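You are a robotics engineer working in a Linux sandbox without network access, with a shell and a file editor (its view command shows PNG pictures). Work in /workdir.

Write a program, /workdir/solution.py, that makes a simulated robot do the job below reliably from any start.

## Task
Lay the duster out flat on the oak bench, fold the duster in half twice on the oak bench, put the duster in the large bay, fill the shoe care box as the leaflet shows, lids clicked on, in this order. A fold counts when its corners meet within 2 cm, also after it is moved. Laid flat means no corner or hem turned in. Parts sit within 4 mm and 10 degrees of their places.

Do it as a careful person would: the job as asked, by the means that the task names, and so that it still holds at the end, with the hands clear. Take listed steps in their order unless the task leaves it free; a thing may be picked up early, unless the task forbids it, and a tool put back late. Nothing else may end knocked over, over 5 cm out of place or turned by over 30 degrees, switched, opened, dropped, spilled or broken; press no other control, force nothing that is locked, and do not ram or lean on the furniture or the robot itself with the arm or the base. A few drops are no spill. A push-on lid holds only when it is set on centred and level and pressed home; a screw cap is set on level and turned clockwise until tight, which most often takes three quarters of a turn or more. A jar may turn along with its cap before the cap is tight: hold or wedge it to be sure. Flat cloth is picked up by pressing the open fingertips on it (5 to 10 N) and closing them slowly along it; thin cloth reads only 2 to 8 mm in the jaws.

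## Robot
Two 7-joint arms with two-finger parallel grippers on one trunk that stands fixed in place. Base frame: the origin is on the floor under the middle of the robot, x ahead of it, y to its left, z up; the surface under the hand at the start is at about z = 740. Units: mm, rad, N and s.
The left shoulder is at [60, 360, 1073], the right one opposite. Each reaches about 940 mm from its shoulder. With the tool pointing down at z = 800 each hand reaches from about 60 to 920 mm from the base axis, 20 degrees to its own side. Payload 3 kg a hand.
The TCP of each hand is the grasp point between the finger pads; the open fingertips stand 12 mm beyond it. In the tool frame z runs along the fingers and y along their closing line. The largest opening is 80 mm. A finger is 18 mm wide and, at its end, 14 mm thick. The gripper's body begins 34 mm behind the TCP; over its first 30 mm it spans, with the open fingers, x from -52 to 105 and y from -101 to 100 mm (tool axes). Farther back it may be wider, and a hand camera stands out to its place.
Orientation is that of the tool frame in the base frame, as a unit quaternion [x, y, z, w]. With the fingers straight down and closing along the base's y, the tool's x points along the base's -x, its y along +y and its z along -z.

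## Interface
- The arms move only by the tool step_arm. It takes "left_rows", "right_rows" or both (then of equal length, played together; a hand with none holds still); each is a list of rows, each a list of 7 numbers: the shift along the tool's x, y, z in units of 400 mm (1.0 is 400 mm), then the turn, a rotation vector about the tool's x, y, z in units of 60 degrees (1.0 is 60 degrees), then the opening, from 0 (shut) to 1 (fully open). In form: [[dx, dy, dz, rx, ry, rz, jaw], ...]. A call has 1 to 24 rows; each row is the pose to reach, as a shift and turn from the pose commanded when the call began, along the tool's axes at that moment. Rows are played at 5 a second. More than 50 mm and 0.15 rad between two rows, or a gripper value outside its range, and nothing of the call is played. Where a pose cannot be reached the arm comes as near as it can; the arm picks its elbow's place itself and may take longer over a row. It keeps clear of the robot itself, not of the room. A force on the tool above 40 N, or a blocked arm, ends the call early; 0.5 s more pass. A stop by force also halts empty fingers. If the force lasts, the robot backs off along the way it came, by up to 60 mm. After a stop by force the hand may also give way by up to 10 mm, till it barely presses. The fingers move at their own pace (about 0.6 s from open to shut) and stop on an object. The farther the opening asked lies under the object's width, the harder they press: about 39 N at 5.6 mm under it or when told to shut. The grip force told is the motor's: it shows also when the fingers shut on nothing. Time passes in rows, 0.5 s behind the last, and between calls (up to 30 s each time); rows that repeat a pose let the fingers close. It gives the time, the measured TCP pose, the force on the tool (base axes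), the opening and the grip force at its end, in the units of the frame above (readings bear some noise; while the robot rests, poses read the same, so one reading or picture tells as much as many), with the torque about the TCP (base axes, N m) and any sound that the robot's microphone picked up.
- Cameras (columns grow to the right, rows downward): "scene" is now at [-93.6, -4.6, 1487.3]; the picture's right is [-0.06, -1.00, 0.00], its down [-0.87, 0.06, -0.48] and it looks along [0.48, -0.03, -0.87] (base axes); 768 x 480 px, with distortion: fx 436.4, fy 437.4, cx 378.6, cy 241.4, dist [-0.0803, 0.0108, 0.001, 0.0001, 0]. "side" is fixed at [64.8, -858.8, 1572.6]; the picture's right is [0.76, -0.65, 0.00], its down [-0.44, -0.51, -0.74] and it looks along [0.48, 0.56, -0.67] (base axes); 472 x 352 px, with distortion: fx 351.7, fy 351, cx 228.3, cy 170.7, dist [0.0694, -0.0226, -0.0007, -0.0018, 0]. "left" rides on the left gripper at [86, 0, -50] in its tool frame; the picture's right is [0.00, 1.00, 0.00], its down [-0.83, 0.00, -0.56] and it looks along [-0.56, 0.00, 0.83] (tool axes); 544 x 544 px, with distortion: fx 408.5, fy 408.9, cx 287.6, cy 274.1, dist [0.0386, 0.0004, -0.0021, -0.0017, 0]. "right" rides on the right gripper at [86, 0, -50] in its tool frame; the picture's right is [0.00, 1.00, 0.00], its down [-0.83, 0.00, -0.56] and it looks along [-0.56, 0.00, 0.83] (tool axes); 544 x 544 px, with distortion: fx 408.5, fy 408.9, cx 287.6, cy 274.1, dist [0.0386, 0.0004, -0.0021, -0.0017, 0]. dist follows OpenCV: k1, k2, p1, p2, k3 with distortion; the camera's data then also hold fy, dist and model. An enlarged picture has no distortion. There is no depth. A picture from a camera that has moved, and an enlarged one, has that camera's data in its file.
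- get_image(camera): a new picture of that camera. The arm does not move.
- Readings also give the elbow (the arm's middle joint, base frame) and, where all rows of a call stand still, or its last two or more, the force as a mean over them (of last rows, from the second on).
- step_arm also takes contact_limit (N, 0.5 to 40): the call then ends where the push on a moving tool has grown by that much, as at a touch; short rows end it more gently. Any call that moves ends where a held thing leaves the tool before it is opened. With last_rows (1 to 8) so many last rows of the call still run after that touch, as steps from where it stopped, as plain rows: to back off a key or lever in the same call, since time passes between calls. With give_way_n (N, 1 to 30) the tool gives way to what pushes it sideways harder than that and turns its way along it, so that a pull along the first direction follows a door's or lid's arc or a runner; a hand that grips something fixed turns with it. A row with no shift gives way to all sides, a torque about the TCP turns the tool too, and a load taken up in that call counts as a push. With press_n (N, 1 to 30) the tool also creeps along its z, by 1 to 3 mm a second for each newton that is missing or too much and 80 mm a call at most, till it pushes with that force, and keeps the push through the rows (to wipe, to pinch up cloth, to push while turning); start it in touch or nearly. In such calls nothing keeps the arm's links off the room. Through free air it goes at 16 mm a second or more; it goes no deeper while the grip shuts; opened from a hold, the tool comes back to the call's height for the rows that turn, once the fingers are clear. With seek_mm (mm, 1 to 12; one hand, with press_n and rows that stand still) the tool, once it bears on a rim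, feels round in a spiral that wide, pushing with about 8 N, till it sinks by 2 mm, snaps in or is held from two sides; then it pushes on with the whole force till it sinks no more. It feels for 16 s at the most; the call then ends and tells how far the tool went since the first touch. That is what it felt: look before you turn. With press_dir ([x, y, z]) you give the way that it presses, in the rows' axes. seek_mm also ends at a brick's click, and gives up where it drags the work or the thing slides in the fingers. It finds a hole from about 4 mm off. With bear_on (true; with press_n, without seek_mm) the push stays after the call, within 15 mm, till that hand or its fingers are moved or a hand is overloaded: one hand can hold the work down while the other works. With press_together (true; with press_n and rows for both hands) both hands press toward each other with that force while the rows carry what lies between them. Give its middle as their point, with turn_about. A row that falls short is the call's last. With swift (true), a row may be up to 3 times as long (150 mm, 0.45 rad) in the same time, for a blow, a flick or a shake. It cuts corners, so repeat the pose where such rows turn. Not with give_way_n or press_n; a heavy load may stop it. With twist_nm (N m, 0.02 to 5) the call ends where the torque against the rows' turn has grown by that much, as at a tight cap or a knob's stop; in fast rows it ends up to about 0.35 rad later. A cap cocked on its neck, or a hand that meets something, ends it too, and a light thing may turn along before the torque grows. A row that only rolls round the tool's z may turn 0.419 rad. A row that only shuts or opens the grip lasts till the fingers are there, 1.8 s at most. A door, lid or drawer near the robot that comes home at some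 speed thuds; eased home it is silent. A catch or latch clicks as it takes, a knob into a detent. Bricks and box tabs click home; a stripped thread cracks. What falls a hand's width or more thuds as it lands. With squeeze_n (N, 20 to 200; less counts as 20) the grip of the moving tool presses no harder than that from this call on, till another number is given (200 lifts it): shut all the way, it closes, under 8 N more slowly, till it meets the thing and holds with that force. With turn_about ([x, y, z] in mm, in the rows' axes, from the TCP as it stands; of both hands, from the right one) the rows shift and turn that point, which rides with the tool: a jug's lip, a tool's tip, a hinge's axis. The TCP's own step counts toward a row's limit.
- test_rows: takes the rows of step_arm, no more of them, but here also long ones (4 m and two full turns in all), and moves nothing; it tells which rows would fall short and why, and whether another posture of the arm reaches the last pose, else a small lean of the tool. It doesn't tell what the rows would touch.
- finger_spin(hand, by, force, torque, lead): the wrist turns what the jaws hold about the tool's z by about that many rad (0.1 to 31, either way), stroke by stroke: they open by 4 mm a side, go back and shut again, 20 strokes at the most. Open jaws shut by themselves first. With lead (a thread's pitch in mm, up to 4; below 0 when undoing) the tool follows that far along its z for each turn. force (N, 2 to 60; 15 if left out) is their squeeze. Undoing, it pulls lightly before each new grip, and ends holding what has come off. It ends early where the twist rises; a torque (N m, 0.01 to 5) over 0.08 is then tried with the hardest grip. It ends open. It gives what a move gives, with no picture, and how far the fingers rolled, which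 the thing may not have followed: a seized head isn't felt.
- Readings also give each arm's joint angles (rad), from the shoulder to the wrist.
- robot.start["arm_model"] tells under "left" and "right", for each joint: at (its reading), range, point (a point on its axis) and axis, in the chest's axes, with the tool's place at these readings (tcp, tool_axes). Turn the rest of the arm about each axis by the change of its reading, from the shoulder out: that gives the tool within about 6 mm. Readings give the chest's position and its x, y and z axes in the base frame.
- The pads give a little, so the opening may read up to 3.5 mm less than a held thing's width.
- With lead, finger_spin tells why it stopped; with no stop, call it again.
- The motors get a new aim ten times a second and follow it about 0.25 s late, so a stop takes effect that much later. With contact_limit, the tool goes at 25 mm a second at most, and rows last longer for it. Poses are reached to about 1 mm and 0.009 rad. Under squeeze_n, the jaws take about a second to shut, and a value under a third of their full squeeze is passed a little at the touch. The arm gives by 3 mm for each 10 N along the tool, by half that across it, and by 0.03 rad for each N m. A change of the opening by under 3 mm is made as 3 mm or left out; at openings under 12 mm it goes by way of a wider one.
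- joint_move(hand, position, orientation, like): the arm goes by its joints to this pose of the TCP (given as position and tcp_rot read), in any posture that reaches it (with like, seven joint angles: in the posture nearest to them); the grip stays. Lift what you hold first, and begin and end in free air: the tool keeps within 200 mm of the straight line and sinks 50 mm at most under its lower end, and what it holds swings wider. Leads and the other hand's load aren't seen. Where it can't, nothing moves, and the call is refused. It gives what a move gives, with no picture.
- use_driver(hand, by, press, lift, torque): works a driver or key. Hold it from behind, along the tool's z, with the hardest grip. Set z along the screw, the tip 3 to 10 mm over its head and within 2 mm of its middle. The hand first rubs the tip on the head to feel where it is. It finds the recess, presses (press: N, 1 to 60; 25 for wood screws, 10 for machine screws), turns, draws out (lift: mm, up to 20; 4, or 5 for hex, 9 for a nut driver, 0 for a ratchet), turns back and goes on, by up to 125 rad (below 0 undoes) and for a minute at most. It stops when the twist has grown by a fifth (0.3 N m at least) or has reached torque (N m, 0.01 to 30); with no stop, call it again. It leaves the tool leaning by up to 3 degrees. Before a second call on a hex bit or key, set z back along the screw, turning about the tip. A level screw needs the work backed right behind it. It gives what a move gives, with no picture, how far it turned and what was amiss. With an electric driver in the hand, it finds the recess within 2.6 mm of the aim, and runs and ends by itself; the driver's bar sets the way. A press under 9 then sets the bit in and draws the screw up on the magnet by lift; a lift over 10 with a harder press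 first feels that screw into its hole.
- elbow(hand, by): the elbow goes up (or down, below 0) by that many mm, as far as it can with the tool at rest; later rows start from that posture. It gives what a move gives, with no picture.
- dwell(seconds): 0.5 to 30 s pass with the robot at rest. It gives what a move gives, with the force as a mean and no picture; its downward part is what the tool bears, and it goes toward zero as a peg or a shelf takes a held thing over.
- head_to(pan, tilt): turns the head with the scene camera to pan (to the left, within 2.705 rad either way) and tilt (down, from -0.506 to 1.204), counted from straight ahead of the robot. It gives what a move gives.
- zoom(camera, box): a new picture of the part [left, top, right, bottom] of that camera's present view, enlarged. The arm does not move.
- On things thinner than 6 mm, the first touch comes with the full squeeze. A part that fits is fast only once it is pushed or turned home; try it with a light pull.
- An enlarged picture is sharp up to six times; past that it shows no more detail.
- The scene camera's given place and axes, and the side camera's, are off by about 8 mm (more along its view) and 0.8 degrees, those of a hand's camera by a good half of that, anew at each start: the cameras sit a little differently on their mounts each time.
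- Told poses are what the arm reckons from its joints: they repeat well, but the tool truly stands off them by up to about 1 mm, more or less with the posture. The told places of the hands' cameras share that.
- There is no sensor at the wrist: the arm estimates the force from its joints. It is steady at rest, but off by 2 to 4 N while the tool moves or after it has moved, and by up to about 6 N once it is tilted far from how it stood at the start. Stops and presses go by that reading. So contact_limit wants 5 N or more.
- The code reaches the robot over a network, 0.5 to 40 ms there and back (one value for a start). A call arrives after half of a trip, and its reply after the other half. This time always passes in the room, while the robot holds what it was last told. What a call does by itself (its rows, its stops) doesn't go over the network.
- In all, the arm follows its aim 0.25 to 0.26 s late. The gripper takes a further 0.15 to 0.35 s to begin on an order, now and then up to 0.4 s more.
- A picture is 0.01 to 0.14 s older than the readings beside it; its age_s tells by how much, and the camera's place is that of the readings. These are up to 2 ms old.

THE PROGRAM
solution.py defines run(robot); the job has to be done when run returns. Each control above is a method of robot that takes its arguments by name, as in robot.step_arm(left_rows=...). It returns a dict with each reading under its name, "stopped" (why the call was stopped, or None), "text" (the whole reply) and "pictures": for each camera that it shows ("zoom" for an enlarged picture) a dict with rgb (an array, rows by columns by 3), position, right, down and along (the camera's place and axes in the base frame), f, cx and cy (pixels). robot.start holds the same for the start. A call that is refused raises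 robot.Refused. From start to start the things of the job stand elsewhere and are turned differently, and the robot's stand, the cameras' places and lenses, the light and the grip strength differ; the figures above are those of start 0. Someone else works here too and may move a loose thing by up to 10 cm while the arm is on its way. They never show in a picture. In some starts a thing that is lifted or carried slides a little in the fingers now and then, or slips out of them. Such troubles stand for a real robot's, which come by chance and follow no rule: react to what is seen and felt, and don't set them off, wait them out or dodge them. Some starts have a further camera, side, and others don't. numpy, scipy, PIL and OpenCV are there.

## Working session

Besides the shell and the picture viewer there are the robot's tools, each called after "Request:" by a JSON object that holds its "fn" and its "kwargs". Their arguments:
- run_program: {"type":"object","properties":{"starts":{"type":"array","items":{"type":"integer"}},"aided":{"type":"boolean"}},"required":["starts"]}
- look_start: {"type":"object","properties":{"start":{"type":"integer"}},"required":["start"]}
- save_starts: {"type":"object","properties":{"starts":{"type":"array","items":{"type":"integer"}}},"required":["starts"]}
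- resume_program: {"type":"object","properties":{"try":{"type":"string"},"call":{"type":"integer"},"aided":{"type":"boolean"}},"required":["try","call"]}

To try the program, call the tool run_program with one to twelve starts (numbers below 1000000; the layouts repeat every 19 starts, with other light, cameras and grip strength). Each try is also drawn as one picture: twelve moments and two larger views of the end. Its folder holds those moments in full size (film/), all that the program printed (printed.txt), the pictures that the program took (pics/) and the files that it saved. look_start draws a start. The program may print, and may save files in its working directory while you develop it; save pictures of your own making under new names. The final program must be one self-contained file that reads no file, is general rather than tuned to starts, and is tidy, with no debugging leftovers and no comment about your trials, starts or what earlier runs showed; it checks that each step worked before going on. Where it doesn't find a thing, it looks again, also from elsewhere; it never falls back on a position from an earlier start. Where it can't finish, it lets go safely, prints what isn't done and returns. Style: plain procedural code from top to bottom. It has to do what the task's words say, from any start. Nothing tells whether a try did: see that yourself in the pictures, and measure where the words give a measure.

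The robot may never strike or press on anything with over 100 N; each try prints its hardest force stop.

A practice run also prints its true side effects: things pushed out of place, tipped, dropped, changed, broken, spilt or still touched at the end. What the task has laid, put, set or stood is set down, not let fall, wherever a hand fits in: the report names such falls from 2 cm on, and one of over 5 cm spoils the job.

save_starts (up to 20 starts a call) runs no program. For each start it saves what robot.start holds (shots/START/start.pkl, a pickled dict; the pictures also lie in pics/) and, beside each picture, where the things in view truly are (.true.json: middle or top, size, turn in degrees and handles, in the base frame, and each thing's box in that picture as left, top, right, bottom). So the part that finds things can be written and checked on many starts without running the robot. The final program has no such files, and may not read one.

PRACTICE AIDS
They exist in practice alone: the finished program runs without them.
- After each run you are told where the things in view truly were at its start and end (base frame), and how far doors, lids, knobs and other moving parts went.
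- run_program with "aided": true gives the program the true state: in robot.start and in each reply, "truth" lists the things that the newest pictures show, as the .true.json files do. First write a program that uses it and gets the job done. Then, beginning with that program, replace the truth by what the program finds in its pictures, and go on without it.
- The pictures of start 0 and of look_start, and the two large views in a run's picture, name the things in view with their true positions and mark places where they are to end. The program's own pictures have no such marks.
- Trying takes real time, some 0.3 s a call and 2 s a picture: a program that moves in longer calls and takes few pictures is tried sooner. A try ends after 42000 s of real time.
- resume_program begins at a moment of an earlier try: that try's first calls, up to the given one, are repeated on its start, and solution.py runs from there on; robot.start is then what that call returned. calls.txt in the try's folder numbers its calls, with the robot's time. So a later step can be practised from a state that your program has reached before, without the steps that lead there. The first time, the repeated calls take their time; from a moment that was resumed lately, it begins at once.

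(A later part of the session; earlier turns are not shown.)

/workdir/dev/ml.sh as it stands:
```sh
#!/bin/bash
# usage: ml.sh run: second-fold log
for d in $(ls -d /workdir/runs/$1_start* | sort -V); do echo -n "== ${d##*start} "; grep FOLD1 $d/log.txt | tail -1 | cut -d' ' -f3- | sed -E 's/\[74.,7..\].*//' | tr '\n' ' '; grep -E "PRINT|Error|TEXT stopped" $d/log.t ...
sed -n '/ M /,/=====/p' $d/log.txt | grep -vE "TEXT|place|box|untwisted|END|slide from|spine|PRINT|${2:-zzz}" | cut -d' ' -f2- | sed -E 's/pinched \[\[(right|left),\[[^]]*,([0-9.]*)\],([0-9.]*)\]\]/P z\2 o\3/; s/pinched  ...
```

Request:
{"fn": "run_program", "kwargs": {"starts": [323,324,325,326,327,328,329,330,332,334,335,338], "aided": true}}

```text
start 323: the program ran to its end; ended at 284 s after 192 calls; force stops 1, the hardest at 40 N; side effects: none; picture: runs/060_start323/film.png
truly, at the start (base frame, mm): duster middle [439.0, -38.0, 758.0], its own corners [[504.0, -127.0, 757.0], [449.0, -74.0, 741.0], [364.0, -21.0, 741.0], [402.0, -136.0, 746.0]], 27% lying open; oak bench top [645.0, -62.0, 740.0], turned -90.0 degrees; large bay top [488.0, -406.0, 748.0], turned -96.0 degrees; shoe care box middle [550.0, -413.0, 758.0], turned -96.0 degrees; polish tin middle [471.0, 247.0, 755.0], turned -94.0 degrees; polish tin middle [482.0, 397.0, 755.0], turned -94.0 degrees; polish tin middle [476.0, 322.0, 755.0], turned -94.0 degrees; polish dauber middle [692.0, 326.0, 790.0], turned -94.0 degrees; polish dauber middle [697.0, 386.0, 790.0], turned -94.0 degrees; shining brush middle [631.0, 270.0, 763.0], turned -94.0 degrees; polish lid middle [561.0, 315.0, 750.0], turned -94.0 degrees; polish lid middle [556.0, 241.0, 750.0], turned -94.0 degrees; polish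 lid middle [567.0, 390.0, 750.0], turned -94.0 degrees; shoe care leaflet middle [775.0, -62.0, 873.0], turned -90.0 degrees; polish tray middle [576.0, 314.0, 756.0], turned -94.0 degrees
truly, at the end (base frame, mm): duster middle [483.0, -408.0, 752.0], its own corners [[425.0, -336.0, 767.0], [429.0, -331.0, 754.0], [418.0, -332.0, 750.0], [415.0, -337.0, 749.0]], 26% lying open; oak bench top [645.0, -62.0, 740.0], turned -90.0 degrees; large bay top [488.0, -406.0, 748.0], turned -96.0 degrees; shoe care box middle [550.0, -413.0, 758.0], turned -96.0 degrees; polish tin middle [471.0, 247.0, 755.0], turned -94.0 degrees; polish tin middle [482.0, 397.0, 755.0], turned -94.0 degrees; polish tin middle [476.0, 322.0, 755.0], turned -94.0 degrees; polish dauber middle [692.0, 326.0, 790.0], turned -94.0 degrees; polish dauber middle [697.0, 386.0, 790.0], turned -94.0 degrees; shining brush middle [631.0, 270.0, 763.0], turned -94.0 degrees; polish lid middle [561.0, 315.0, 750.0], turned -94.0 degrees; polish lid middle [556.0, 241.0, 750.0], turned -94.0 degrees; polish lid middle [567.0, 390.0, 750.0], turned -94.0 degrees; polish tray middle [576.0, 314.0, 756.0], turned -94.0 degrees; yellow t-shirt middle [742.0, 549.0, 772.0], its own corners (two of the hem, then the upper outer ends) [[821.0, 553.0, 741.0], [749.0, 545.0, 741.0], [693.0, 647.0, 741.0], [797.0, 472.0, 741.0]], the middle of its top edge [658.0, 571.0, 745.0], 20% lying open

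start 324: the program ran to its end; ended at 190 s after 134 calls; force stops 0; side effects: none; picture: runs/060_start324/film.png
truly, at the start (base frame, mm): duster middle [539.0, -138.0, 758.0], its own corners [[604.0, -227.0, 757.0], [549.0, -174.0, 741.0], [464.0, -121.0, 741.0], [502.0, -236.0, 746.0]], 27% lying open; oak bench top [745.0, -162.0, 740.0], turned -90.0 degrees; large bay top [546.0, -499.0, 748.0], turned -82.0 degrees; shoe care box middle [608.0, -490.0, 758.0], turned -82.0 degrees; polish tin middle [563.0, 116.0, 755.0], turned -91.0 degrees; polish tin middle [564.0, 266.0, 755.0], turned -91.0 degrees; polish tin middle [564.0, 191.0, 755.0], turned -91.0 degrees; polish dauber middle [779.0, 209.0, 790.0], turned -91.0 degrees; polish dauber middle [779.0, 269.0, 790.0], turned -91.0 degrees; shining brush middle [721.0, 149.0, 763.0], turned -91.0 degrees; polish lid middle [649.0, 190.0, 750.0], turned -91.0 degrees; polish lid middle [648.0, 115.0, 750.0], turned -91.0 degrees; polish lid middle [649.0, 265.0, 750.0], turned -91.0 degrees; polish tray middle [664.0, 190.0, 756.0], turned -91.0 degrees; shoe care leaflet middle [884.0, -172.0, 873.0], turned -92.0 degrees
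truly, at the end (base frame, mm): duster middle [549.0, -499.0, 752.0], its own corners [[479.0, -434.0, 753.0], [475.0, -438.0, 749.0], [468.0, -442.0, 752.0], [469.0, -442.0, 749.0]], 26% lying open; oak bench top [745.0, -162.0, 740.0], turned -90.0 degrees; large bay top [546.0, -499.0, 748.0], turned -82.0 degrees; shoe care box middle [608.0, -490.0, 758.0], turned -82.0 degrees; polish tin middle [563.0, 116.0, 755.0], turned -91.0 degrees; polish tin middle [564.0, 266.0, 755.0], turned -91.0 degrees; polish tin middle [564.0, 191.0, 755.0], turned -91.0 degrees; polish dauber middle [779.0, 209.0, 790.0], turned -91.0 degrees; polish dauber middle [779.0, 269.0, 790.0], turned -91.0 degrees; shining brush middle [721.0, 149.0, 763.0], turned -91.0 degrees; polish lid middle [649.0, 190.0, 750.0], turned -91.0 degrees; polish lid middle [648.0, 115.0, 750.0], turned -91.0 degrees; polish lid middle [649.0, 265.0, 750.0], turned -91.0 degrees; polish tray middle [664.0, 190.0, 756.0], turned -91.0 degrees

start 325: the program ran to its end; ended at 188 s after 128 calls; force stops 0; side effects: none; picture: runs/060_start325/film.png
truly, at the start (base frame, mm): duster middle [539.0, 62.0, 758.0], its own corners [[604.0, -27.0, 757.0], [549.0, 26.0, 741.0], [464.0, 79.0, 741.0], [502.0, -36.0, 746.0]], 27% lying open; oak bench top [745.0, 38.0, 740.0], turned -90.0 degrees; large bay top [617.0, -260.0, 748.0], turned -98.0 degrees; shoe care box middle [679.0, -268.0, 758.0], turned -98.0 degrees; polish tin middle [560.0, 293.0, 755.0], turned -90.0 degrees; polish tin middle [560.0, 443.0, 755.0], turned -90.0 degrees; polish tin middle [560.0, 368.0, 755.0], turned -90.0 degrees; polish dauber middle [775.0, 388.0, 790.0], turned -90.0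 degrees; polish dauber middle [775.0, 448.0, 790.0], turned -90.0 degrees; shining brush middle [718.0, 328.0, 763.0], turned -90.0 degrees; polish lid middle [645.0, 368.0, 750.0], turned -90.0 degrees; polish lid middle [645.0, 293.0, 750.0], turned -90.0 degrees; polish lid middle [645.0, 443.0, 750.0], turned -90.0 degrees; polish tray middle [660.0, 368.0, 756.0], turned -90.0 degrees; shoe care leaflet middle [875.0, 38.0, 873.0], turned -90.0 degrees
truly, at the end (base frame, mm): duster middle [612.0, -259.0, 753.0], its own corners [[560.0, -176.0, 749.0], [539.0, -192.0, 749.0], [549.0, -183.0, 750.0], [570.0, -174.0, 751.0]], 28% lying open; oak bench top [745.0, 38.0, 740.0], turned -90.0 degrees; large bay top [617.0, -260.0, 748.0], turned -98.0 degrees; shoe care box middle [679.0, -268.0, 758.0], turned -98.0 degrees; polish tin middle [560.0, 293.0, 755.0], turned -90.0 degrees; polish tin middle [560.0, 443.0, 755.0], turned -90.0 degrees; polish tin middle [560.0, 368.0, 755.0], turned -90.0 degrees; polish dauber middle [775.0, 388.0, 790.0], turned -90.0 degrees; polish dauber middle [775.0, 448.0, 790.0], turned -90.0 degrees; shining brush middle [718.0, 328.0, 763.0], turned -90.0 degrees; polish lid middle [645.0, 368.0, 750.0], turned -90.0 degrees; polish lid middle [645.0, 293.0, 750.0], turned -90.0 degrees; polish lid middle [645.0, 443.0, 750.0], turned -90.0 degrees; polish tray middle [660.0, 368.0, 756.0], turned -90.0 degrees

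start 326: the program ran to its end; ended at 191 s after 133 calls; force stops 0; side effects: none; picture: runs/060_start326/film.png
truly, at the start (base frame, mm): duster middle [539.0, -38.0, 758.0], its own corners [[604.0, -127.0, 757.0], [549.0, -74.0, 741.0], [464.0, -21.0, 741.0], [502.0, -136.0, 746.0]], 27% lying open; oak bench top [745.0, -62.0, 740.0], turned -90.0 degrees; large bay top [568.0, -354.0, 748.0], turned -105.0 degrees; shoe care box middle [629.0, -370.0, 758.0], turned -105.0 degrees; polish tin middle [574.0, 218.0, 755.0], turned -91.0 degrees; polish tin middle [576.0, 368.0, 755.0], turned -91.0 degrees; polish tin middle [575.0, 293.0, 755.0], turned -91.0 degrees; polish dauber middle [790.0, 310.0, 790.0], turned -91.0 degrees; polish dauber middle [791.0, 370.0, 790.0], turned -91.0 degrees; shining brush middle [733.0, 251.0, 763.0], turned -91.0 degrees; polish lid middle [660.0, 292.0, 750.0], turned -91.0 degrees; polish lid middle [659.0, 217.0, 750.0], turned -91.0 degrees; polish lid middle [661.0, 367.0, 750.0], turned -91.0 degrees; polish tray middle [675.0, 292.0, 756.0], turned -91.0 degrees
truly, at the end (base frame, mm): duster middle [570.0, -358.0, 752.0], its own corners [[524.0, -274.0, 751.0], [526.0, -274.0, 749.0], [522.0, -273.0, 754.0], [523.0, -272.0, 753.0]], 26% lying open; oak bench top [745.0, -62.0, 740.0], turned -90.0 degrees; large bay top [568.0, -354.0, 748.0], turned -105.0 degrees; shoe care box middle [629.0, -370.0, 758.0], turned -105.0 degrees; polish tin middle [574.0, 218.0, 755.0], turned -91.0 degrees; polish tin middle [576.0, 368.0, 755.0], turned -91.0 degrees; polish tin middle [575.0, 293.0, 755.0], turned -91.0 degrees; polish dauber middle [790.0, 310.0, 790.0], turned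 -91.0 degrees; polish dauber middle [791.0, 370.0, 790.0], turned -91.0 degrees; shining brush middle [733.0, 251.0, 763.0], turned -91.0 degrees; polish lid middle [660.0, 292.0, 750.0], turned -91.0 degrees; polish lid middle [659.0, 217.0, 750.0], turned -91.0 degrees; polish lid middle [661.0, 367.0, 750.0], turned -91.0 degrees; polish tray middle [675.0, 292.0, 756.0], turned -91.0 degrees

start 327: the program ran to its end; ended at 195 s after 137 calls; force stops 0; side effects: none; picture: runs/060_start327/film.png
truly, at the start (base frame, mm): duster middle [489.0, 12.0, 758.0], its own corners [[554.0, -77.0, 757.0], [499.0, -24.0, 741.0], [414.0, 29.0, 741.0], [452.0, -86.0, 746.0]], 27% lying open; oak bench top [695.0, -12.0, 740.0], turned -90.0 degrees; large bay top [537.0, -342.0, 748.0], turned -97.0 degrees; shoe care box middle [599.0, -350.0, 758.0], turned -97.0 degrees; polish tin middle [510.0, 244.0, 755.0], turned -90.0 degrees; polish tin middle [510.0, 394.0, 755.0], turned -90.0 degrees; polish tin middle [510.0, 319.0, 755.0], turned -90.0 degrees; polish dauber middle [725.0, 339.0, 790.0], turned -90.0 degrees; polish dauber middle [725.0, 399.0, 790.0], turned -90.0 degrees; shining brush middle [668.0, 279.0, 763.0], turned -90.0 degrees; polish lid middle [595.0, 319.0, 750.0], turned -90.0 degrees; polish lid middle [595.0, 244.0, 750.0], turned -90.0 degrees; polish lid middle [595.0, 394.0, 750.0], turned -90.0 degrees; polish tray middle [610.0, 319.0, 756.0], turned -90.0 degrees; shoe care leaflet middle [825.0, -12.0, 873.0], turned -90.0 degrees
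truly, at the end (base frame, mm): duster middle [536.0, -350.0, 753.0], its own corners [[494.0, -269.0, 751.0], [490.0, -274.0, 749.0], [472.0, -267.0, 750.0], [473.0, -269.0, 749.0]], 27% lying open; oak bench top [695.0, -12.0, 740.0], turned -90.0 degrees; large bay top [537.0, -342.0, 748.0], turned -97.0 degrees; shoe care box middle [599.0, -350.0, 758.0], turned -97.0 degrees; polish tin middle [510.0, 244.0, 755.0], turned -90.0 degrees; polish tin middle [510.0, 394.0, 755.0], turned -90.0 degrees; polish tin middle [510.0, 319.0, 755.0], turned -90.0 degrees; polish dauber middle [725.0, 339.0, 790.0], turned -90.0 degrees; polish dauber middle [725.0, 399.0, 790.0], turned -90.0 degrees; shining brush middle [668.0, 279.0, 763.0], turned -90.0 degrees; polish lid middle [595.0, 319.0, 750.0], turned -90.0 degrees; polish lid middle [595.0, 244.0, 750.0], turned -90.0 degrees; polish lid middle [595.0, 394.0, 750.0], turned -90.0 degrees; polish tray middle [610.0, 319.0, 756.0], turned -90.0 degrees

start 328: the program ran to its end; ended at 151 s after 103 calls; force stops 0; side effects: none; picture: runs/060_start328/film.png
truly, at the start (base frame, mm): duster middle [489.0, 62.0, 758.0], its own corners [[554.0, -27.0, 757.0], [499.0, 26.0, 741.0], [414.0, 79.0, 741.0], [452.0, -36.0, 746.0]], 27% lying open; oak bench top [695.0, 38.0, 740.0], turned -90.0 degrees; large bay top [540.0, -303.0, 748.0], turned -97.0 degrees; shoe care box middle [602.0, -311.0, 758.0], turned -97.0 degrees; polish tin middle [507.0, 316.0, 755.0], turned -95.0 degrees; polish tin middle [520.0, 466.0, 755.0], turned -95.0 degrees; polish tin middle [513.0, 391.0, 755.0], turned -95.0 degrees; polish dauber middle [729.0, 392.0, 790.0], turned -95.0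 degrees; polish dauber middle [734.0, 452.0, 790.0], turned -95.0 degrees; shining brush middle [667.0, 338.0, 763.0], turned -95.0 degrees; polish lid middle [598.0, 384.0, 750.0], turned -95.0 degrees; polish lid middle [591.0, 309.0, 750.0], turned -95.0 degrees; polish lid middle [605.0, 458.0, 750.0], turned -95.0 degrees; polish tray middle [613.0, 382.0, 756.0], turned -95.0 degrees; shoe care leaflet middle [825.0, 38.0, 873.0], turned -90.0 degrees
truly, at the end (base frame, mm): duster middle [398.0, 66.0, 746.0], its own corners [[301.0, 38.0, 741.0], [351.0, -26.0, 741.0], [337.0, -24.0, 744.0], [292.0, 102.0, 741.0]], 34% lying open; oak bench top [695.0, 38.0, 740.0], turned -90.0 degrees; large bay top [540.0, -303.0, 748.0], turned -97.0 degrees; shoe care box middle [602.0, -311.0, 758.0], turned -97.0 degrees; polish tin middle [507.0, 316.0, 755.0], turned -95.0 degrees; polish tin middle [520.0, 466.0, 755.0], turned -95.0 degrees; polish tin middle [513.0, 391.0, 755.0], turned -95.0 degrees; polish dauber middle [729.0, 392.0, 790.0], turned -95.0 degrees; polish dauber middle [734.0, 452.0, 790.0], turned -95.0 degrees; shining brush middle [667.0, 338.0, 763.0], turned -95.0 degrees; polish lid middle [598.0, 384.0, 750.0], turned -95.0 degrees; polish lid middle [591.0, 309.0, 750.0], turned -95.0 degrees; polish lid middle [605.0, 458.0, 750.0], turned -95.0 degrees; polish tray middle [613.0, 382.0, 756.0], turned -95.0 degrees

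start 329: the program ran to its end; ended at 149 s after 105 calls; force stops 0; side effects: none; picture: runs/060_start329/film.png
truly, at the start (base frame, mm): duster middle [439.0, 12.0, 758.0], its own corners [[504.0, -77.0, 757.0], [449.0, -24.0, 741.0], [364.0, 29.0, 741.0], [402.0, -86.0, 746.0]], 27% lying open; oak bench top [645.0, -12.0, 740.0], turned -90.0 degrees; large bay top [481.0, -314.0, 748.0], turned -121.0 degrees; shoe care box middle [535.0, -346.0, 758.0], turned -121.0 degrees; polish tin middle [474.0, 269.0, 755.0], turned -90.0 degrees; polish tin middle [473.0, 419.0, 755.0], turned -90.0 degrees; polish tin middle [473.0, 344.0, 755.0], turned -90.0 degrees; polish dauber middle [688.0, 366.0, 790.0], turned -90.0 degrees; polish dauber middle [688.0, 426.0, 790.0], turned -90.0 degrees; shining brush middle [632.0, 305.0, 763.0], turned -90.0 degrees; polish lid middle [558.0, 344.0, 750.0], turned -90.0 degrees; polish lid middle [559.0, 269.0, 750.0], turned -90.0 degrees; polish lid middle [558.0, 419.0, 750.0], turned -90.0 degrees; polish tray middle [573.0, 345.0, 756.0], turned -90.0 degrees; shoe care leaflet middle [775.0, -12.0, 873.0], turned -90.0 degrees
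truly, at the end (base frame, mm): duster middle [350.0, 41.0, 745.0], its own corners [[261.0, -7.0, 741.0], [307.0, -47.0, 741.0], [291.0, -45.0, 741.0], [260.0, 0.0, 743.0]], 29% lying open; oak bench top [645.0, -12.0, 740.0], turned -90.0 degrees; large bay top [481.0, -314.0, 748.0], turned -121.0 degrees; shoe care box middle [535.0, -346.0, 758.0], turned -121.0 degrees; polish tin middle [474.0, 269.0, 755.0], turned -90.0 degrees; polish tin middle [473.0, 419.0, 755.0], turned -90.0 degrees; polish tin middle [473.0, 344.0, 755.0], turned -90.0 degrees; polish dauber middle [688.0, 366.0, 790.0], turned -90.0 degrees; polish dauber middle [688.0, 426.0, 790.0], turned -90.0 degrees; shining brush middle [632.0, 305.0, 763.0], turned -90.0 degrees; polish lid middle [558.0, 344.0, 750.0], turned -90.0 degrees; polish lid middle [559.0, 269.0, 750.0], turned -90.0 degrees; polish lid middle [558.0, 419.0, 750.0], turned -90.0 degrees; polish tray middle [573.0, 345.0, 756.0], turned -90.0 degrees; yellow t-shirt middle [742.0, 599.0, 772.0], its own corners (two of the hem, then the upper outer ends) [[821.0, 603.0, 741.0], [749.0, 595.0, 741.0], [693.0, 698.0, 741.0], [796.0, 522.0, 741.0]], the middle of its top edge [658.0, 622.0, 745.0], 20% lying open

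start 330: the program ran to its end; ended at 196 s after 133 calls; force stops 0; side effects: none; picture: runs/060_start330/film.png
truly, at the start (base frame, mm): duster middle [439.0, -38.0, 758.0], its own corners [[504.0, -127.0, 757.0], [449.0, -74.0, 741.0], [364.0, -21.0, 741.0], [402.0, -136.0, 746.0]], 27% lying open; oak bench top [645.0, -62.0, 740.0], turned -90.0 degrees; large bay top [466.0, -317.0, 748.0], turned -117.0 degrees; shoe care box middle [522.0, -346.0, 758.0], turned -117.0 degrees; polish tin middle [493.0, 231.0, 755.0], turned -91.0 degrees; polish tin middle [494.0, 381.0, 755.0], turned -91.0 degrees; polish tin middle [493.0, 306.0, 755.0], turned -91.0 degrees; polish dauber middle [709.0, 323.0, 790.0], turned -91.0 degrees; polish dauber middle [709.0, 383.0, 790.0], turned -91.0 degrees; shining brush middle [651.0, 264.0, 763.0], turned -91.0 degrees; polish lid middle [578.0, 305.0, 750.0], turned -91.0 degrees; polish lid middle [578.0, 230.0, 750.0], turned -91.0 degrees; polish lid middle [579.0, 380.0, 750.0], turned -91.0 degrees; polish tray middle [593.0, 305.0, 756.0], turned -91.0 degrees; shoe care leaflet middle [781.0, -58.0, 873.0], turned -90.0 degrees; yellow t-shirt middle [742.0, 549.0, 772.0], its own corners (two of the hem, then the upper outer ends) [[821.0, 553.0, 741.0], [749.0, 545.0, 741.0], [693.0, 647.0, 741.0], [797.0, 472.0, 741.0]], the middle of its top edge [658.0, 571.0, 745.0], 20% lying open
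truly, at the end (base frame, mm): duster middle [464.0, -315.0, 752.0], its own corners [[432.0, -222.0, 751.0], [433.0, -220.0, 749.0], [441.0, -219.0, 755.0], [445.0, -223.0, 753.0]], 26% lying open; oak bench top [645.0, -62.0, 740.0], turned -90.0 degrees; large bay top [466.0, -317.0, 748.0], turned -117.0 degrees; shoe care box middle [522.0, -346.0, 758.0], turned -117.0 degrees; polish tin middle [493.0, 231.0, 755.0], turned -91.0 degrees; polish tin middle [494.0, 381.0, 755.0], turned -91.0 degrees; polish tin middle [493.0, 306.0, 755.0], turned -91.0 degrees; polish dauber middle [709.0, 323.0, 790.0], turned -91.0 degrees; polish dauber middle [709.0, 383.0, 790.0], turned -91.0 degrees; shining brush middle [651.0, 264.0, 763.0], turned -91.0 degrees; polish lid middle [578.0, 305.0, 750.0], turned -91.0 degrees; polish lid middle [578.0, 230.0, 750.0], turned -91.0 degrees; polish lid middle [579.0, 380.0, 750.0], turned -91.0 degrees; polish tray middle [593.0, 305.0, 756.0], turned -91.0 degrees; yellow t-shirt middle [742.0, 549.0, 772.0], its own corners (two of the hem, then the upper outer ends) [[821.0, 553.0, 741.0], [749.0, 545.0, 741.0], [693.0, 647.0, 741.0], [797.0, 472.0, 741.0]], the middle of its top edge [658.0, 571.0, 745.0], 20% lying open

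start 332: the program ran to its end; ended at 152 s after 103 calls; force stops 0; side effects: none; picture: runs/060_start332/film.png
truly, at the start (base frame, mm): duster middle [489.0, 62.0, 758.0], its own corners [[554.0, -27.0, 757.0], [499.0, 26.0, 741.0], [414.0, 79.0, 741.0], [452.0, -36.0, 746.0]], 27% lying open; oak bench top [695.0, 38.0, 740.0], turned -90.0 degrees; large bay top [555.0, -264.0, 748.0], turned -121.0 degrees; shoe care box middle [609.0, -296.0, 758.0], turned -121.0 degrees; polish tin middle [538.0, 334.0, 755.0], turned -93.0 degrees; polish tin middle [546.0, 484.0, 755.0], turned -93.0 degrees; polish tin middle [542.0, 409.0, 755.0], turned -93.0 degrees; polish dauber middle [758.0, 418.0, 790.0], turned -93.0 degrees; polish dauber middle [761.0, 478.0, 790.0], turned -93.0 degrees; shining brush middle [698.0, 361.0, 763.0], turned -93.0 degrees; polish lid middle [627.0, 405.0, 750.0], turned -93.0 degrees; polish lid middle [623.0, 330.0, 750.0], turned -93.0 degrees; polish lid middle [631.0, 480.0, 750.0], turned -93.0 degrees; polish tray middle [642.0, 404.0, 756.0], turned -93.0 degrees; shoe care leaflet middle [835.0, 43.0, 873.0], turned -90.0 degrees
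truly, at the end (base frame, mm): duster middle [400.0, 54.0, 747.0], its own corners [[298.0, 32.0, 741.0], [348.0, -6.0, 741.0], [336.0, -34.0, 741.0], [300.0, 25.0, 741.0]], 30% lying open; oak bench top [695.0, 38.0, 740.0], turned -90.0 degrees; large bay top [555.0, -264.0, 748.0], turned -121.0 degrees; shoe care box middle [609.0, -296.0, 758.0], turned -121.0 degrees; polish tin middle [538.0, 334.0, 755.0], turned -93.0 degrees; polish tin middle [546.0, 484.0, 755.0], turned -93.0 degrees; polish tin middle [542.0, 409.0, 755.0], turned -93.0 degrees; polish dauber middle [758.0, 418.0, 790.0], turned -93.0 degrees; polish dauber middle [761.0, 478.0, 790.0], turned -93.0 degrees; shining brush middle [698.0, 361.0, 763.0], turned -93.0 degrees; polish lid middle [627.0, 405.0, 750.0], turned -93.0 degrees; polish lid middle [623.0, 330.0, 750.0], turned -93.0 degrees; polish lid middle [631.0, 480.0, 750.0], turned -93.0 degrees; polish tray middle [642.0, 404.0, 756.0], turned -93.0 degrees

start 334: the program ran to its end; ended at 90 s after 65 calls; force stops 0; side effects: none; picture: runs/060_start334/film.png
truly, at the start (base frame, mm): duster middle [439.0, -88.0, 758.0], its own corners [[504.0, -177.0, 757.0], [449.0, -124.0, 741.0], [364.0, -71.0, 741.0], [402.0, -186.0, 746.0]], 27% lying open; oak bench top [645.0, -112.0, 740.0], turned -90.0 degrees; large bay top [478.0, -354.0, 748.0], turned -117.0 degrees; shoe care box middle [534.0, -382.0, 758.0], turned -117.0 degrees; polish tin middle [478.0, 170.0, 755.0], turned -87.0 degrees; polish tin middle [470.0, 319.0, 755.0], turned -87.0 degrees; polish tin middle [474.0, 245.0, 755.0], turned -87.0 degrees; polish dauber middle [688.0, 276.0, 790.0], turned -87.0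 degrees; polish dauber middle [685.0, 336.0, 790.0], turned -87.0 degrees; shining brush middle [634.0, 213.0, 763.0], turned -87.0 degrees; polish lid middle [559.0, 249.0, 750.0], turned -87.0 degrees; polish lid middle [563.0, 174.0, 750.0], turned -87.0 degrees; polish lid middle [555.0, 324.0, 750.0], turned -87.0 degrees; polish tray middle [574.0, 250.0, 756.0], turned -87.0 degrees; shoe care leaflet middle [775.0, -112.0, 873.0], turned -90.0 degrees
truly, at the end (base frame, mm): duster middle [428.0, -53.0, 741.0], its own corners [[577.0, 88.0, 741.0], [286.0, 92.0, 741.0], [281.0, -202.0, 748.0], [574.0, -194.0, 741.0]], 99% lying open; oak bench top [645.0, -112.0, 740.0], turned -90.0 degrees; large bay top [478.0, -354.0, 748.0], turned -117.0 degrees; shoe care box middle [534.0, -382.0, 758.0], turned -117.0 degrees; polish tin middle [478.0, 170.0, 755.0], turned -87.0 degrees; polish tin middle [470.0, 319.0, 755.0], turned -87.0 degrees; polish tin middle [474.0, 245.0, 755.0], turned -87.0 degrees; polish dauber middle [688.0, 276.0, 790.0], turned -87.0 degrees; polish dauber middle [685.0, 336.0, 790.0], turned -87.0 degrees; shining brush middle [634.0, 213.0, 763.0], turned -87.0 degrees; polish lid middle [559.0, 249.0, 750.0], turned -87.0 degrees; polish lid middle [563.0, 174.0, 750.0], turned -87.0 degrees; polish lid middle [555.0, 324.0, 750.0], turned -87.0 degrees; polish tray middle [574.0, 250.0, 756.0], turned -87.0 degrees

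start 335: the program ran to its end; ended at 212 s after 146 calls; force stops 0; side effects: none; picture: runs/060_start335/film.png
truly, at the start (base frame, mm): duster middle [439.0, -138.0, 758.0], its own corners [[504.0, -227.0, 757.0], [449.0, -174.0, 741.0], [364.0, -121.0, 741.0], [402.0, -236.0, 746.0]], 27% lying open; oak bench top [645.0, -162.0, 740.0], turned -90.0 degrees; large bay top [458.0, -450.0, 748.0], turned -115.0 degrees; shoe care box middle [515.0, -475.0, 758.0], turned -115.0 degrees; polish tin middle [458.0, 122.0, 755.0], turned -94.0 degrees; polish tin middle [469.0, 272.0, 755.0], turned -94.0 degrees; polish tin middle [464.0, 197.0, 755.0], turned -94.0 degrees; polish dauber middle [680.0, 201.0, 790.0], turned -94.0 degrees; polish dauber middle [684.0, 261.0, 790.0], turned -94.0 degrees; shining brush middle [618.0, 145.0, 763.0], turned -94.0 degrees; polish lid middle [549.0, 190.0, 750.0], turned -94.0 degrees; polish lid middle [543.0, 116.0, 750.0], turned -94.0 degrees; polish lid middle [554.0, 265.0, 750.0], turned -94.0 degrees; polish tray middle [563.0, 189.0, 756.0], turned -94.0 degrees; shoe care leaflet middle [788.0, -174.0, 873.0], turned -92.0 degrees
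truly, at the end (base frame, mm): duster middle [462.0, -445.0, 752.0], its own corners [[440.0, -346.0, 751.0], [439.0, -347.0, 749.0], [411.0, -371.0, 749.0], [447.0, -348.0, 753.0]], 29% lying open; oak bench top [645.0, -162.0, 740.0], turned -90.0 degrees; large bay top [458.0, -450.0, 748.0], turned -115.0 degrees; shoe care box middle [515.0, -475.0, 758.0], turned -115.0 degrees; polish tin middle [458.0, 122.0, 755.0], turned -94.0 degrees; polish tin middle [469.0, 272.0, 755.0], turned -94.0 degrees; polish tin middle [464.0, 197.0, 755.0], turned -94.0 degrees; polish dauber middle [680.0, 201.0, 790.0], turned -94.0 degrees; polish dauber middle [684.0, 261.0, 790.0], turned -94.0 degrees; shining brush middle [618.0, 145.0, 763.0], turned -94.0 degrees; polish lid middle [549.0, 190.0, 750.0], turned -94.0 degrees; polish lid middle [543.0, 116.0, 750.0], turned -94.0 degrees; polish lid middle [554.0, 265.0, 750.0], turned -94.0 degrees; yellow t-shirt middle [742.0, 449.0, 772.0], its own corners (two of the hem, then the upper outer ends) [[821.0, 453.0, 741.0], [749.0, 445.0, 741.0], [693.0, 548.0, 741.0], [797.0, 372.0, 741.0]], the middle of its top edge [658.0, 472.0, 745.0], 20% lying open; polish tray middle [563.0, 189.0, 756.0], turned -94.0 degrees

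start 338: the program ran to its end; ended at 207 s after 143 calls; force stops 0; side effects: none; picture: runs/060_start338/film.png
truly, at the start (base frame, mm): duster middle [589.0, 12.0, 758.0], its own corners [[654.0, -77.0, 757.0], [599.0, -23.0, 741.0], [514.0, 29.0, 741.0], [552.0, -86.0, 746.0]], 27% lying open; oak bench top [795.0, -12.0, 740.0], turned -90.0 degrees; large bay top [605.0, -251.0, 748.0], turned -112.0 degrees; shoe care box middle [664.0, -274.0, 758.0], turned -112.0 degrees; polish tin middle [608.0, 295.0, 755.0], turned -98.0 degrees; polish tin middle [629.0, 443.0, 755.0], turned -98.0 degrees; polish tin middle [619.0, 369.0, 755.0], turned -98.0 degrees; polish dauber middle [835.0, 359.0, 790.0], turned -98.0 degrees; polish dauber middle [843.0, 418.0, 790.0], turned -98.0 degrees; shining brush middle [770.0, 307.0, 763.0], turned -98.0 degrees; polish lid middle [703.0, 357.0, 750.0], turned -98.0 degrees; polish lid middle [692.0, 283.0, 750.0], turned -98.0 degrees; polish lid middle [713.0, 431.0, 750.0], turned -98.0 degrees
truly, at the end (base frame, mm): duster middle [615.0, -248.0, 752.0], its own corners [[598.0, -147.0, 749.0], [575.0, -162.0, 749.0], [576.0, -163.0, 751.0], [603.0, -148.0, 750.0]], 28% lying open; oak bench top [795.0, -12.0, 740.0], turned -90.0 degrees; large bay top [605.0, -251.0, 748.0], turned -112.0 degrees; shoe care box middle [664.0, -274.0, 758.0], turned -112.0 degrees; polish tin middle [608.0, 295.0, 755.0], turned -98.0 degrees; polish tin middle [629.0, 443.0, 755.0], turned -98.0 degrees; polish tin middle [619.0, 369.0, 755.0], turned -98.0 degrees; polish dauber middle [835.0, 359.0, 790.0], turned -98.0 degrees; polish dauber middle [843.0, 418.0, 790.0], turned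 -98.0 degrees; shining brush middle [770.0, 307.0, 763.0], turned -98.0 degrees; polish lid middle [703.0, 357.0, 750.0], turned -98.0 degrees; polish lid middle [692.0, 283.0, 750.0], turned -98.0 degrees; polish lid middle [713.0, 431.0, 750.0], turned -98.0 degrees; polish tray middle [718.0, 355.0, 756.0], turned -98.0 degrees
```

```bash
cd /workdir; dev/ml.sh 060 joints | cut -c1-190; grep -h joints runs/060_*/log.txt | cut -d' ' -f3-; tail -12 runs/060_start334/log.txt | cut -c1-200
```

```text
== 323 L[1,3,-14] R[8,-6,-14][755,757] [[290,149,298,146],4,0]   TEXT stopped in row 4 (left hand): the force on the tool p;M 0 true-est 0.38; closed1 [T[-135,-19,3],3[-126,-13,17],2[130,-16
  closed2 [T[-129,-10,3],3[-113,-7,17],2[125,-5,15],B[125,-5,1]]
  P 3.2 3.5; hang [T[10,-2,30],3[-1,-1,47],2[35,1,53],B[20,19,34]]
  [3.2,3.4]; landed2 [T[124,-7,1],3[106,-16,1],2[119,-2,18],B[130,10,2]]
  S35/35[[19,8,0],[26,24,1],[15,14,16]] (145,159,162,142],9,175]
  S35/35[[19,7,0],[26,24,1],[14,13,16]] (140,173,159,152],10,85]
  P z761.3 o3.0; bay S21/15[[5,3,1],[7,13,5],[2,10,18]]; 
== 324 L[2,8,15] R[0,3,3] M 1 true-est 2.2; closed1 [T[125,-19,4],3[125,-21,1],2[-130,-21,1],B[-132,-13,17]]
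  closed2 [T[113,-18,1],3[118,-15,1],2[-124,-13,1],B[-119,-7,17]]
  P 4.4 5.5; hang [T[32,-19,50],3[11,-15,44],2[15,-8,29],B[-6,-2,38]]
  [4.4,5.2]; landed2 [T[118,-18,4],3[119,-18,1],2[130,-6,4],B[119,-12,1]]
  S18/18[[-1,0,2],[0,6,0],[13,11,3]] (150,160,165,145],11,176]
  S18/18[[-2,-1,3],[0,5,0],[12,11,3]] (146,158,161,141],11,98]
  P z763.3 o2.6; P z758.2 o3.3; bay S14/14[[0,-1,3],[3,6,0],[7,11,4]]; 
== 325 L[-2,1,12] R[-5,-1,2] M 2 true-est 1.3; closed1 [T[134,-23,2],3[128,-22,1],2[-131,-21,1],B[-128,-19,13]]
  closed2 [T[126,-13,3],3[122,-11,1],2[-127,-9,1],B[-121,-9,13]]
  P 4.0 9.6; hang [T[21,8,29],3[12,32,17],2[-7,18,16],B[-27,-7,44]]
  [4.0,9.2]; landed2 [T[135,3,2],3[144,29,2],2[141,18,1],B[114,-15,1]]
  S53/53[[-13,-24,0],[-36,-39,-1],[-5,-10,-1]] (145,168,179,149],18,171]
  S52/52[[-11,-22,-1],[-34,-40,-1],[-3,-11,-1]] (139,177,170,167],19,84]
  P z763.5 o4.0; bay S36/36[[-12,-20,-1],[-22,-28,-2],[-3,-10,-2]]
  
== 326 L[4,9,12] R[-2,-1,1] M 0 true-est 0.09; closed1 [T[132,-16,2],3[130,-16,1],2[-130,-20,1],B[-132,-12,13]]
  closed2 [T[116,-26,2],3[114,-25,1],2[-116,-23,1],B[-118,-15,13]]
  P 3.6 6.4; hang [T[26,-23,47],3[16,-21,43],2[2,-19,43],B[-11,-7,43]]
  [3.6,6.2]; landed2 [T[117,-25,4],3[117,-24,3],2[113,-20,3],B[113,-18,1]]
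  S9/9[[0,-1,1],[-5,6,-2],[-4,4,0]] (160,155,154,144],9,183]
  S9/9[[-1,-1,1],[-6,7,-2],[-4,4,0]] (148,150,146,146],17,76]
  P z760.0 o3.8; bay S6/4[[-1,-1,1],[-1,3,-4],[-2,1,-2]]; 
== 327 L[-1,4,12] R[-4,1,1] M 1 true-est 1.3; closed1 [T[133,-21,2],3[129,-22,1],2[-130,-16,1],B[-129,-13,13]]
  closed2 [T[131,-20,2],3[128,-21,1],2[-125,-11,1],B[-118,-9,13]]
  P 5.2 8.9; hang [T[22,-11,33],3[18,-13,29],2[5,1,29],B[-9,0,43]]
  [4.8,8.5]; landed2 [T[135,-15,2],3[134,-12,1],2[129,12,1],B[116,5,1]]
  S28/28[[1,-3,1],[-16,19,0],[-3,24,0]] (172,180,159,140],25,174]
  S28/28[[1,-3,1],[-16,19,0],[-3,24,0]] (170,177,155,139],23,175]
  S28/28[[1,-2,1],[-17,18,0],[-5,25,0]] (164,151,151,160],13,87]
  P z760.9 o2.6; P z758.5 o3.0; bay S22/22[[2,-1,1],[-3,17,0],[3,21,2]]; 
== 328 L[-1,-2,12] R[-1,-13,1] PRINT Stopped the duster does not lie folded in four;M 2 true-est 0.21; closed1 [T[132,-24,2],3[132,-11,1],2[-129,-11,1],B[-127,-13,12]]
  closed2 [T[123,-18,2],3[124,-9,1],2[-125,-8,1],B[-119,-9,12]]
  P 2.9 9.9; hang [T[32,-4,41],3[54,107,-2],2[-11,55,-4],B[-8,-7,45]]
  [2.9,2.5]; landed2 [T[119,-12,3],2[157,50,1],B[107,-14,1]]
  OPEN 0.34 [[301,38,741],[351,-26,741],[337,-24,744],[292,102,741]] None
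  
== 329 L[-9,7,18] R[-10,-2,0] PRINT Stopped the duster does not lie folded in four;M 0 true-est 1.3; closed1 [T[136,-24,1],3[125,-23,1],2[-134,-19,1],B[-123,-13,19]]
  closed2 [T[130,-28,1],3[120,-26,1],2[-130,-15,2],B[-118,-9,18]]
  P 3.3 8.1; hang [T[42,-20,41],3[20,27,10],2[18,19,6],B[-9,-5,46]]
  [3.0,6.6]; landed2 [T[117,-33,1],3[147,11,3],2[147,4,1],B[101,-36,1]]
  S66/66[[-31,-45,-2],[-47,-47,-2],[-1,-7,-2]] (157,174,191,140],30,180]
  S66/66[[-31,-45,-2],[-47,-47,-2],[-1,-7,-2]] (155,170,186,138],30,180]
  
== 330 L[5,6,12] R[0,-8,1] M 1 true-est 1.2; closed1 [T[130,-21,1],3[130,-12,1],2[-128,-20,1],B[-131,-14,13]]
  closed2 [T[126,-9,2],3[126,-1,1],2[-127,-7,1],B[-130,0,13]]
  P 4.2 5.2; hang [T[35,-1,39],3[26,12,32],2[19,-4,31],B[-1,5,30]]
  [4.2,4.9]; landed2 [T[129,1,5],3[130,10,3],2[125,-6,2],B[123,-7,1]]
  S18/18[[-1,-8,1],[-8,-16,-2],[-7,-15,-1]] (148,160,157,143],7,173]
  S18/18[[-1,-8,2],[-7,-16,-2],[-6,-15,-1]] (142,163,147,163],8,63]
  P z761.9 o3.1; bay S13/13[[2,-5,2],[-3,-12,-4],[-5,-12,-2]]
  
== 332 L[-3,4,12] R[-6,6,3] PRINT Stopped the duster does not lie folded in four;M 2 true-est -0.11; closed1 [T[132,-17,3],3[125,-23,1],2[-130,-22,2],B[-125,-18,14]]
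  closed2 [T[130,-17,3],3[124,-23,1],2[-131,-14,2],B[-120,-9,13]]
  P 3.1 10.1; hang [T[16,-15,36],3[26,36,3],2[22,28,-1],B[-16,9,46]]
  [3.1,2.9]; landed2 [T[122,-22,1],3[158,38,1],2[160,45,1],B[110,7,1]]
  S76/76[[-42,-55,0],[-51,-26,0],[3,7,0]] (160,177,212,144],40,174]
  S76/76[[-43,-55,0],[-51,-25,0],[3,7,0]] (158,175,208,141],40,173]
  
== 334 PRINT Stopped the right hand does not get where it should;
== 335 L[3,9,11] R[0,-1,1] M 1 true-est 0.47; closed1 [T[128,-20,2],3[127,-19,1],2[-129,-20,1],B[-131,-12,12]]
  closed2 [T[117,-30,2],3[127,-20,1],2[-128,-21,1],B[-131,-12,12]]
  P 4.8 5.2; hang [T[23,-30,52],3[4,-13,33],2[-4,-17,32],B[-20,-8,36]]
  [4.4,4.8]; landed2 [T[113,-30,1],3[127,-18,3],2[125,-20,2],B[120,-21,1]]
  S19/18[[-14,-12,-2],[-8,-3,-2],[-3,-2,-1]] (152,158,156,151],11,181]
  S18/18[[-13,-13,-1],[-7,-4,-2],[-2,-2,-1]] (147,164,159,150],10,66]
  P z759.9 o0.00; P z757.6 o0.00; P z755.7 o1.9; bay S43/43[[-36,-23,-4],[-2,-8,-4],[-1,-7,-2]]
  
== 338 L[3,6,12] R[-3,4,2] M 2 true-est 0.43; closed1 [T[131,-21,3],3[128,-25,1],2[-129,-20,1],B[-129,-15,13]]
  closed2 [T[128,-23,3],3[125,-26,1],2[-127,-18,1],B[-121,-13,13]]
  P 8.8 9.6; hang [T[27,-14,33],3[15,4,17],2[13,-2,18],B[-13,-10,42]]
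  [3.4,9.6]; landed2 [T[132,-8,4],3[144,7,2],2[142,3,1],B[117,-18,1]]
  S37/37[[-13,-14,2],[-29,-22,-1],[-2,-5,-1]] (155,155,174,146],17,174]
  S36/36[[-14,-14,3],[-29,-21,-1],[-2,-5,-1]] (144,180,163,147],15,66]
  P z759.9 o1.8; P z757.7 o2.1; P z755.9 o2.1; bay S31/31[[-24,-19,1],[-24,-21,-1],[-1,-5,-1]]
  
[0.38,0.48,0.28,2.5,0.20,0.10,-1.1] [0.42,0.49,0.26,2.5,0.18,0.09,-1.1]
[0.45,0.73,0.25,2.0,-0.08,0.37,-0.87] [0.16,0.51,0.22,2.4,0.25,0.22,-1.5]
[0.11,0.59,0.34,2.3,-0.11,0.25,-1.1] [0.49,0.63,0.14,2.1,0.18,0.30,-1.1]
[0.33,0.61,0.24,2.2,0.05,0.28,-1.1] [0.25,0.60,0.27,2.2,0.02,0.27,-1.1]
[0.21,0.54,0.33,2.4,-0.10,0.17,-0.98] [0.51,0.55,0.14,2.3,0.30,0.21,-1.2]
[0.17,0.52,0.33,2.4,-0.06,0.16,-1.0] [0.55,0.57,0.13,2.2,0.27,0.24,-1.2]
[0.23,0.46,0.34,2.6,0.02,0.07,-1.0] [0.46,0.52,0.26,2.4,0.08,0.13,-0.99]
[0.35,0.48,0.29,2.5,0.09,0.08,-1.1] [0.42,0.48,0.26,2.5,0.19,0.09,-1.1]
[0.16,0.52,0.33,2.4,-0.08,0.15,-1.0] [0.59,0.56,0.10,2.2,0.33,0.24,-1.2]
[0.56,0.62,0.26,2.2,-0.13,0.23,-0.69] [0.19,0.40,0.31,2.6,0.60,0.07,-1.7]
[0.11,0.64,0.33,2.2,-0.12,0.31,-1.1] [0.43,0.68,0.15,2.0,0.15,0.37,-1.2]
44|55 pinched [[right,[460.5,-167.9,753.8],2.4]]
47|63 span 261.5
58|80 OPEN 0.99 [[577,88,741],[286,92,741],[281,-202,748],[574,-194,741]] [[297,295,292,296],6,0]
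60|85 corner left [283.4,94.3,742.0] true-est [c1[3,-2,-1]]
61|85 corner right [279.7,-197.7,742.0] true-est [c2[1,-4,6]]
62|88   TEXT right hand out of reach, approached as far as the arm can: row 2 (row 2: joint 4 at its end (1 is at the shoulder); short by 10.0 mm and 0.0 rad)
62|88   miss right [0.70,-2.9,9.5] 0.01
64|90   TEXT right hand out of reach, approached as far as the arm can: row 1 (row 1: joint 4 at its end (1 is at the shoulder); short by 9.0 mm and 0.0 rad)
64|90   miss right [0.40,-3.0,7.7] 0.00
64|90 refused it found no way there; nothing moved
64|90 PRINT Stopped the right hand does not get where it should
64|90 END real 545.2
```

```bash
cd /workdir && cat tmp/z.py; python3 tmp/z.py 060 closed1,closed2,hang 325 332 338 329 326 330 324 335
```

```text
exec(open('/workdir/dev/off.py').read())
import re
run = sys.argv[1]; ims = []
for k in sys.argv[3:]:
    log = open(f'runs/{run}_start{k}/log.txt').read()
    for tag in sys.argv[2].split(','):
        m = re.search(r'^(\d+)\|\d+ ' + tag, log, re.M)
        fs = glob.glob(f'runs/{run}_start{k}/my_{int(m.group(1)):03d}[rl].pkl') if m else []
        im = load(fs[0])['rgb'][335:544, 190:386, ::-1].copy() if fs else np.zeros((209, 196, 3), np.uint8)
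        im = cv2.resize(im, None, fx=1.3, fy=1.3, interpolation=cv2.INTER_CUBIC)
        im = (255 * (im / 255.0) ** 0.6).astype(np.uint8)
        cv2.putText(im, k + tag[-1], (3, 14), 0, 0.5, (255, 255, 0), 1, cv2.LINE_AA); ims.append(im)
cv2.imwrite('tmp/m.png', np.vstack([np.hstack(ims[i:i + 6]) for i in range(0, len(ims), 6)]))
```

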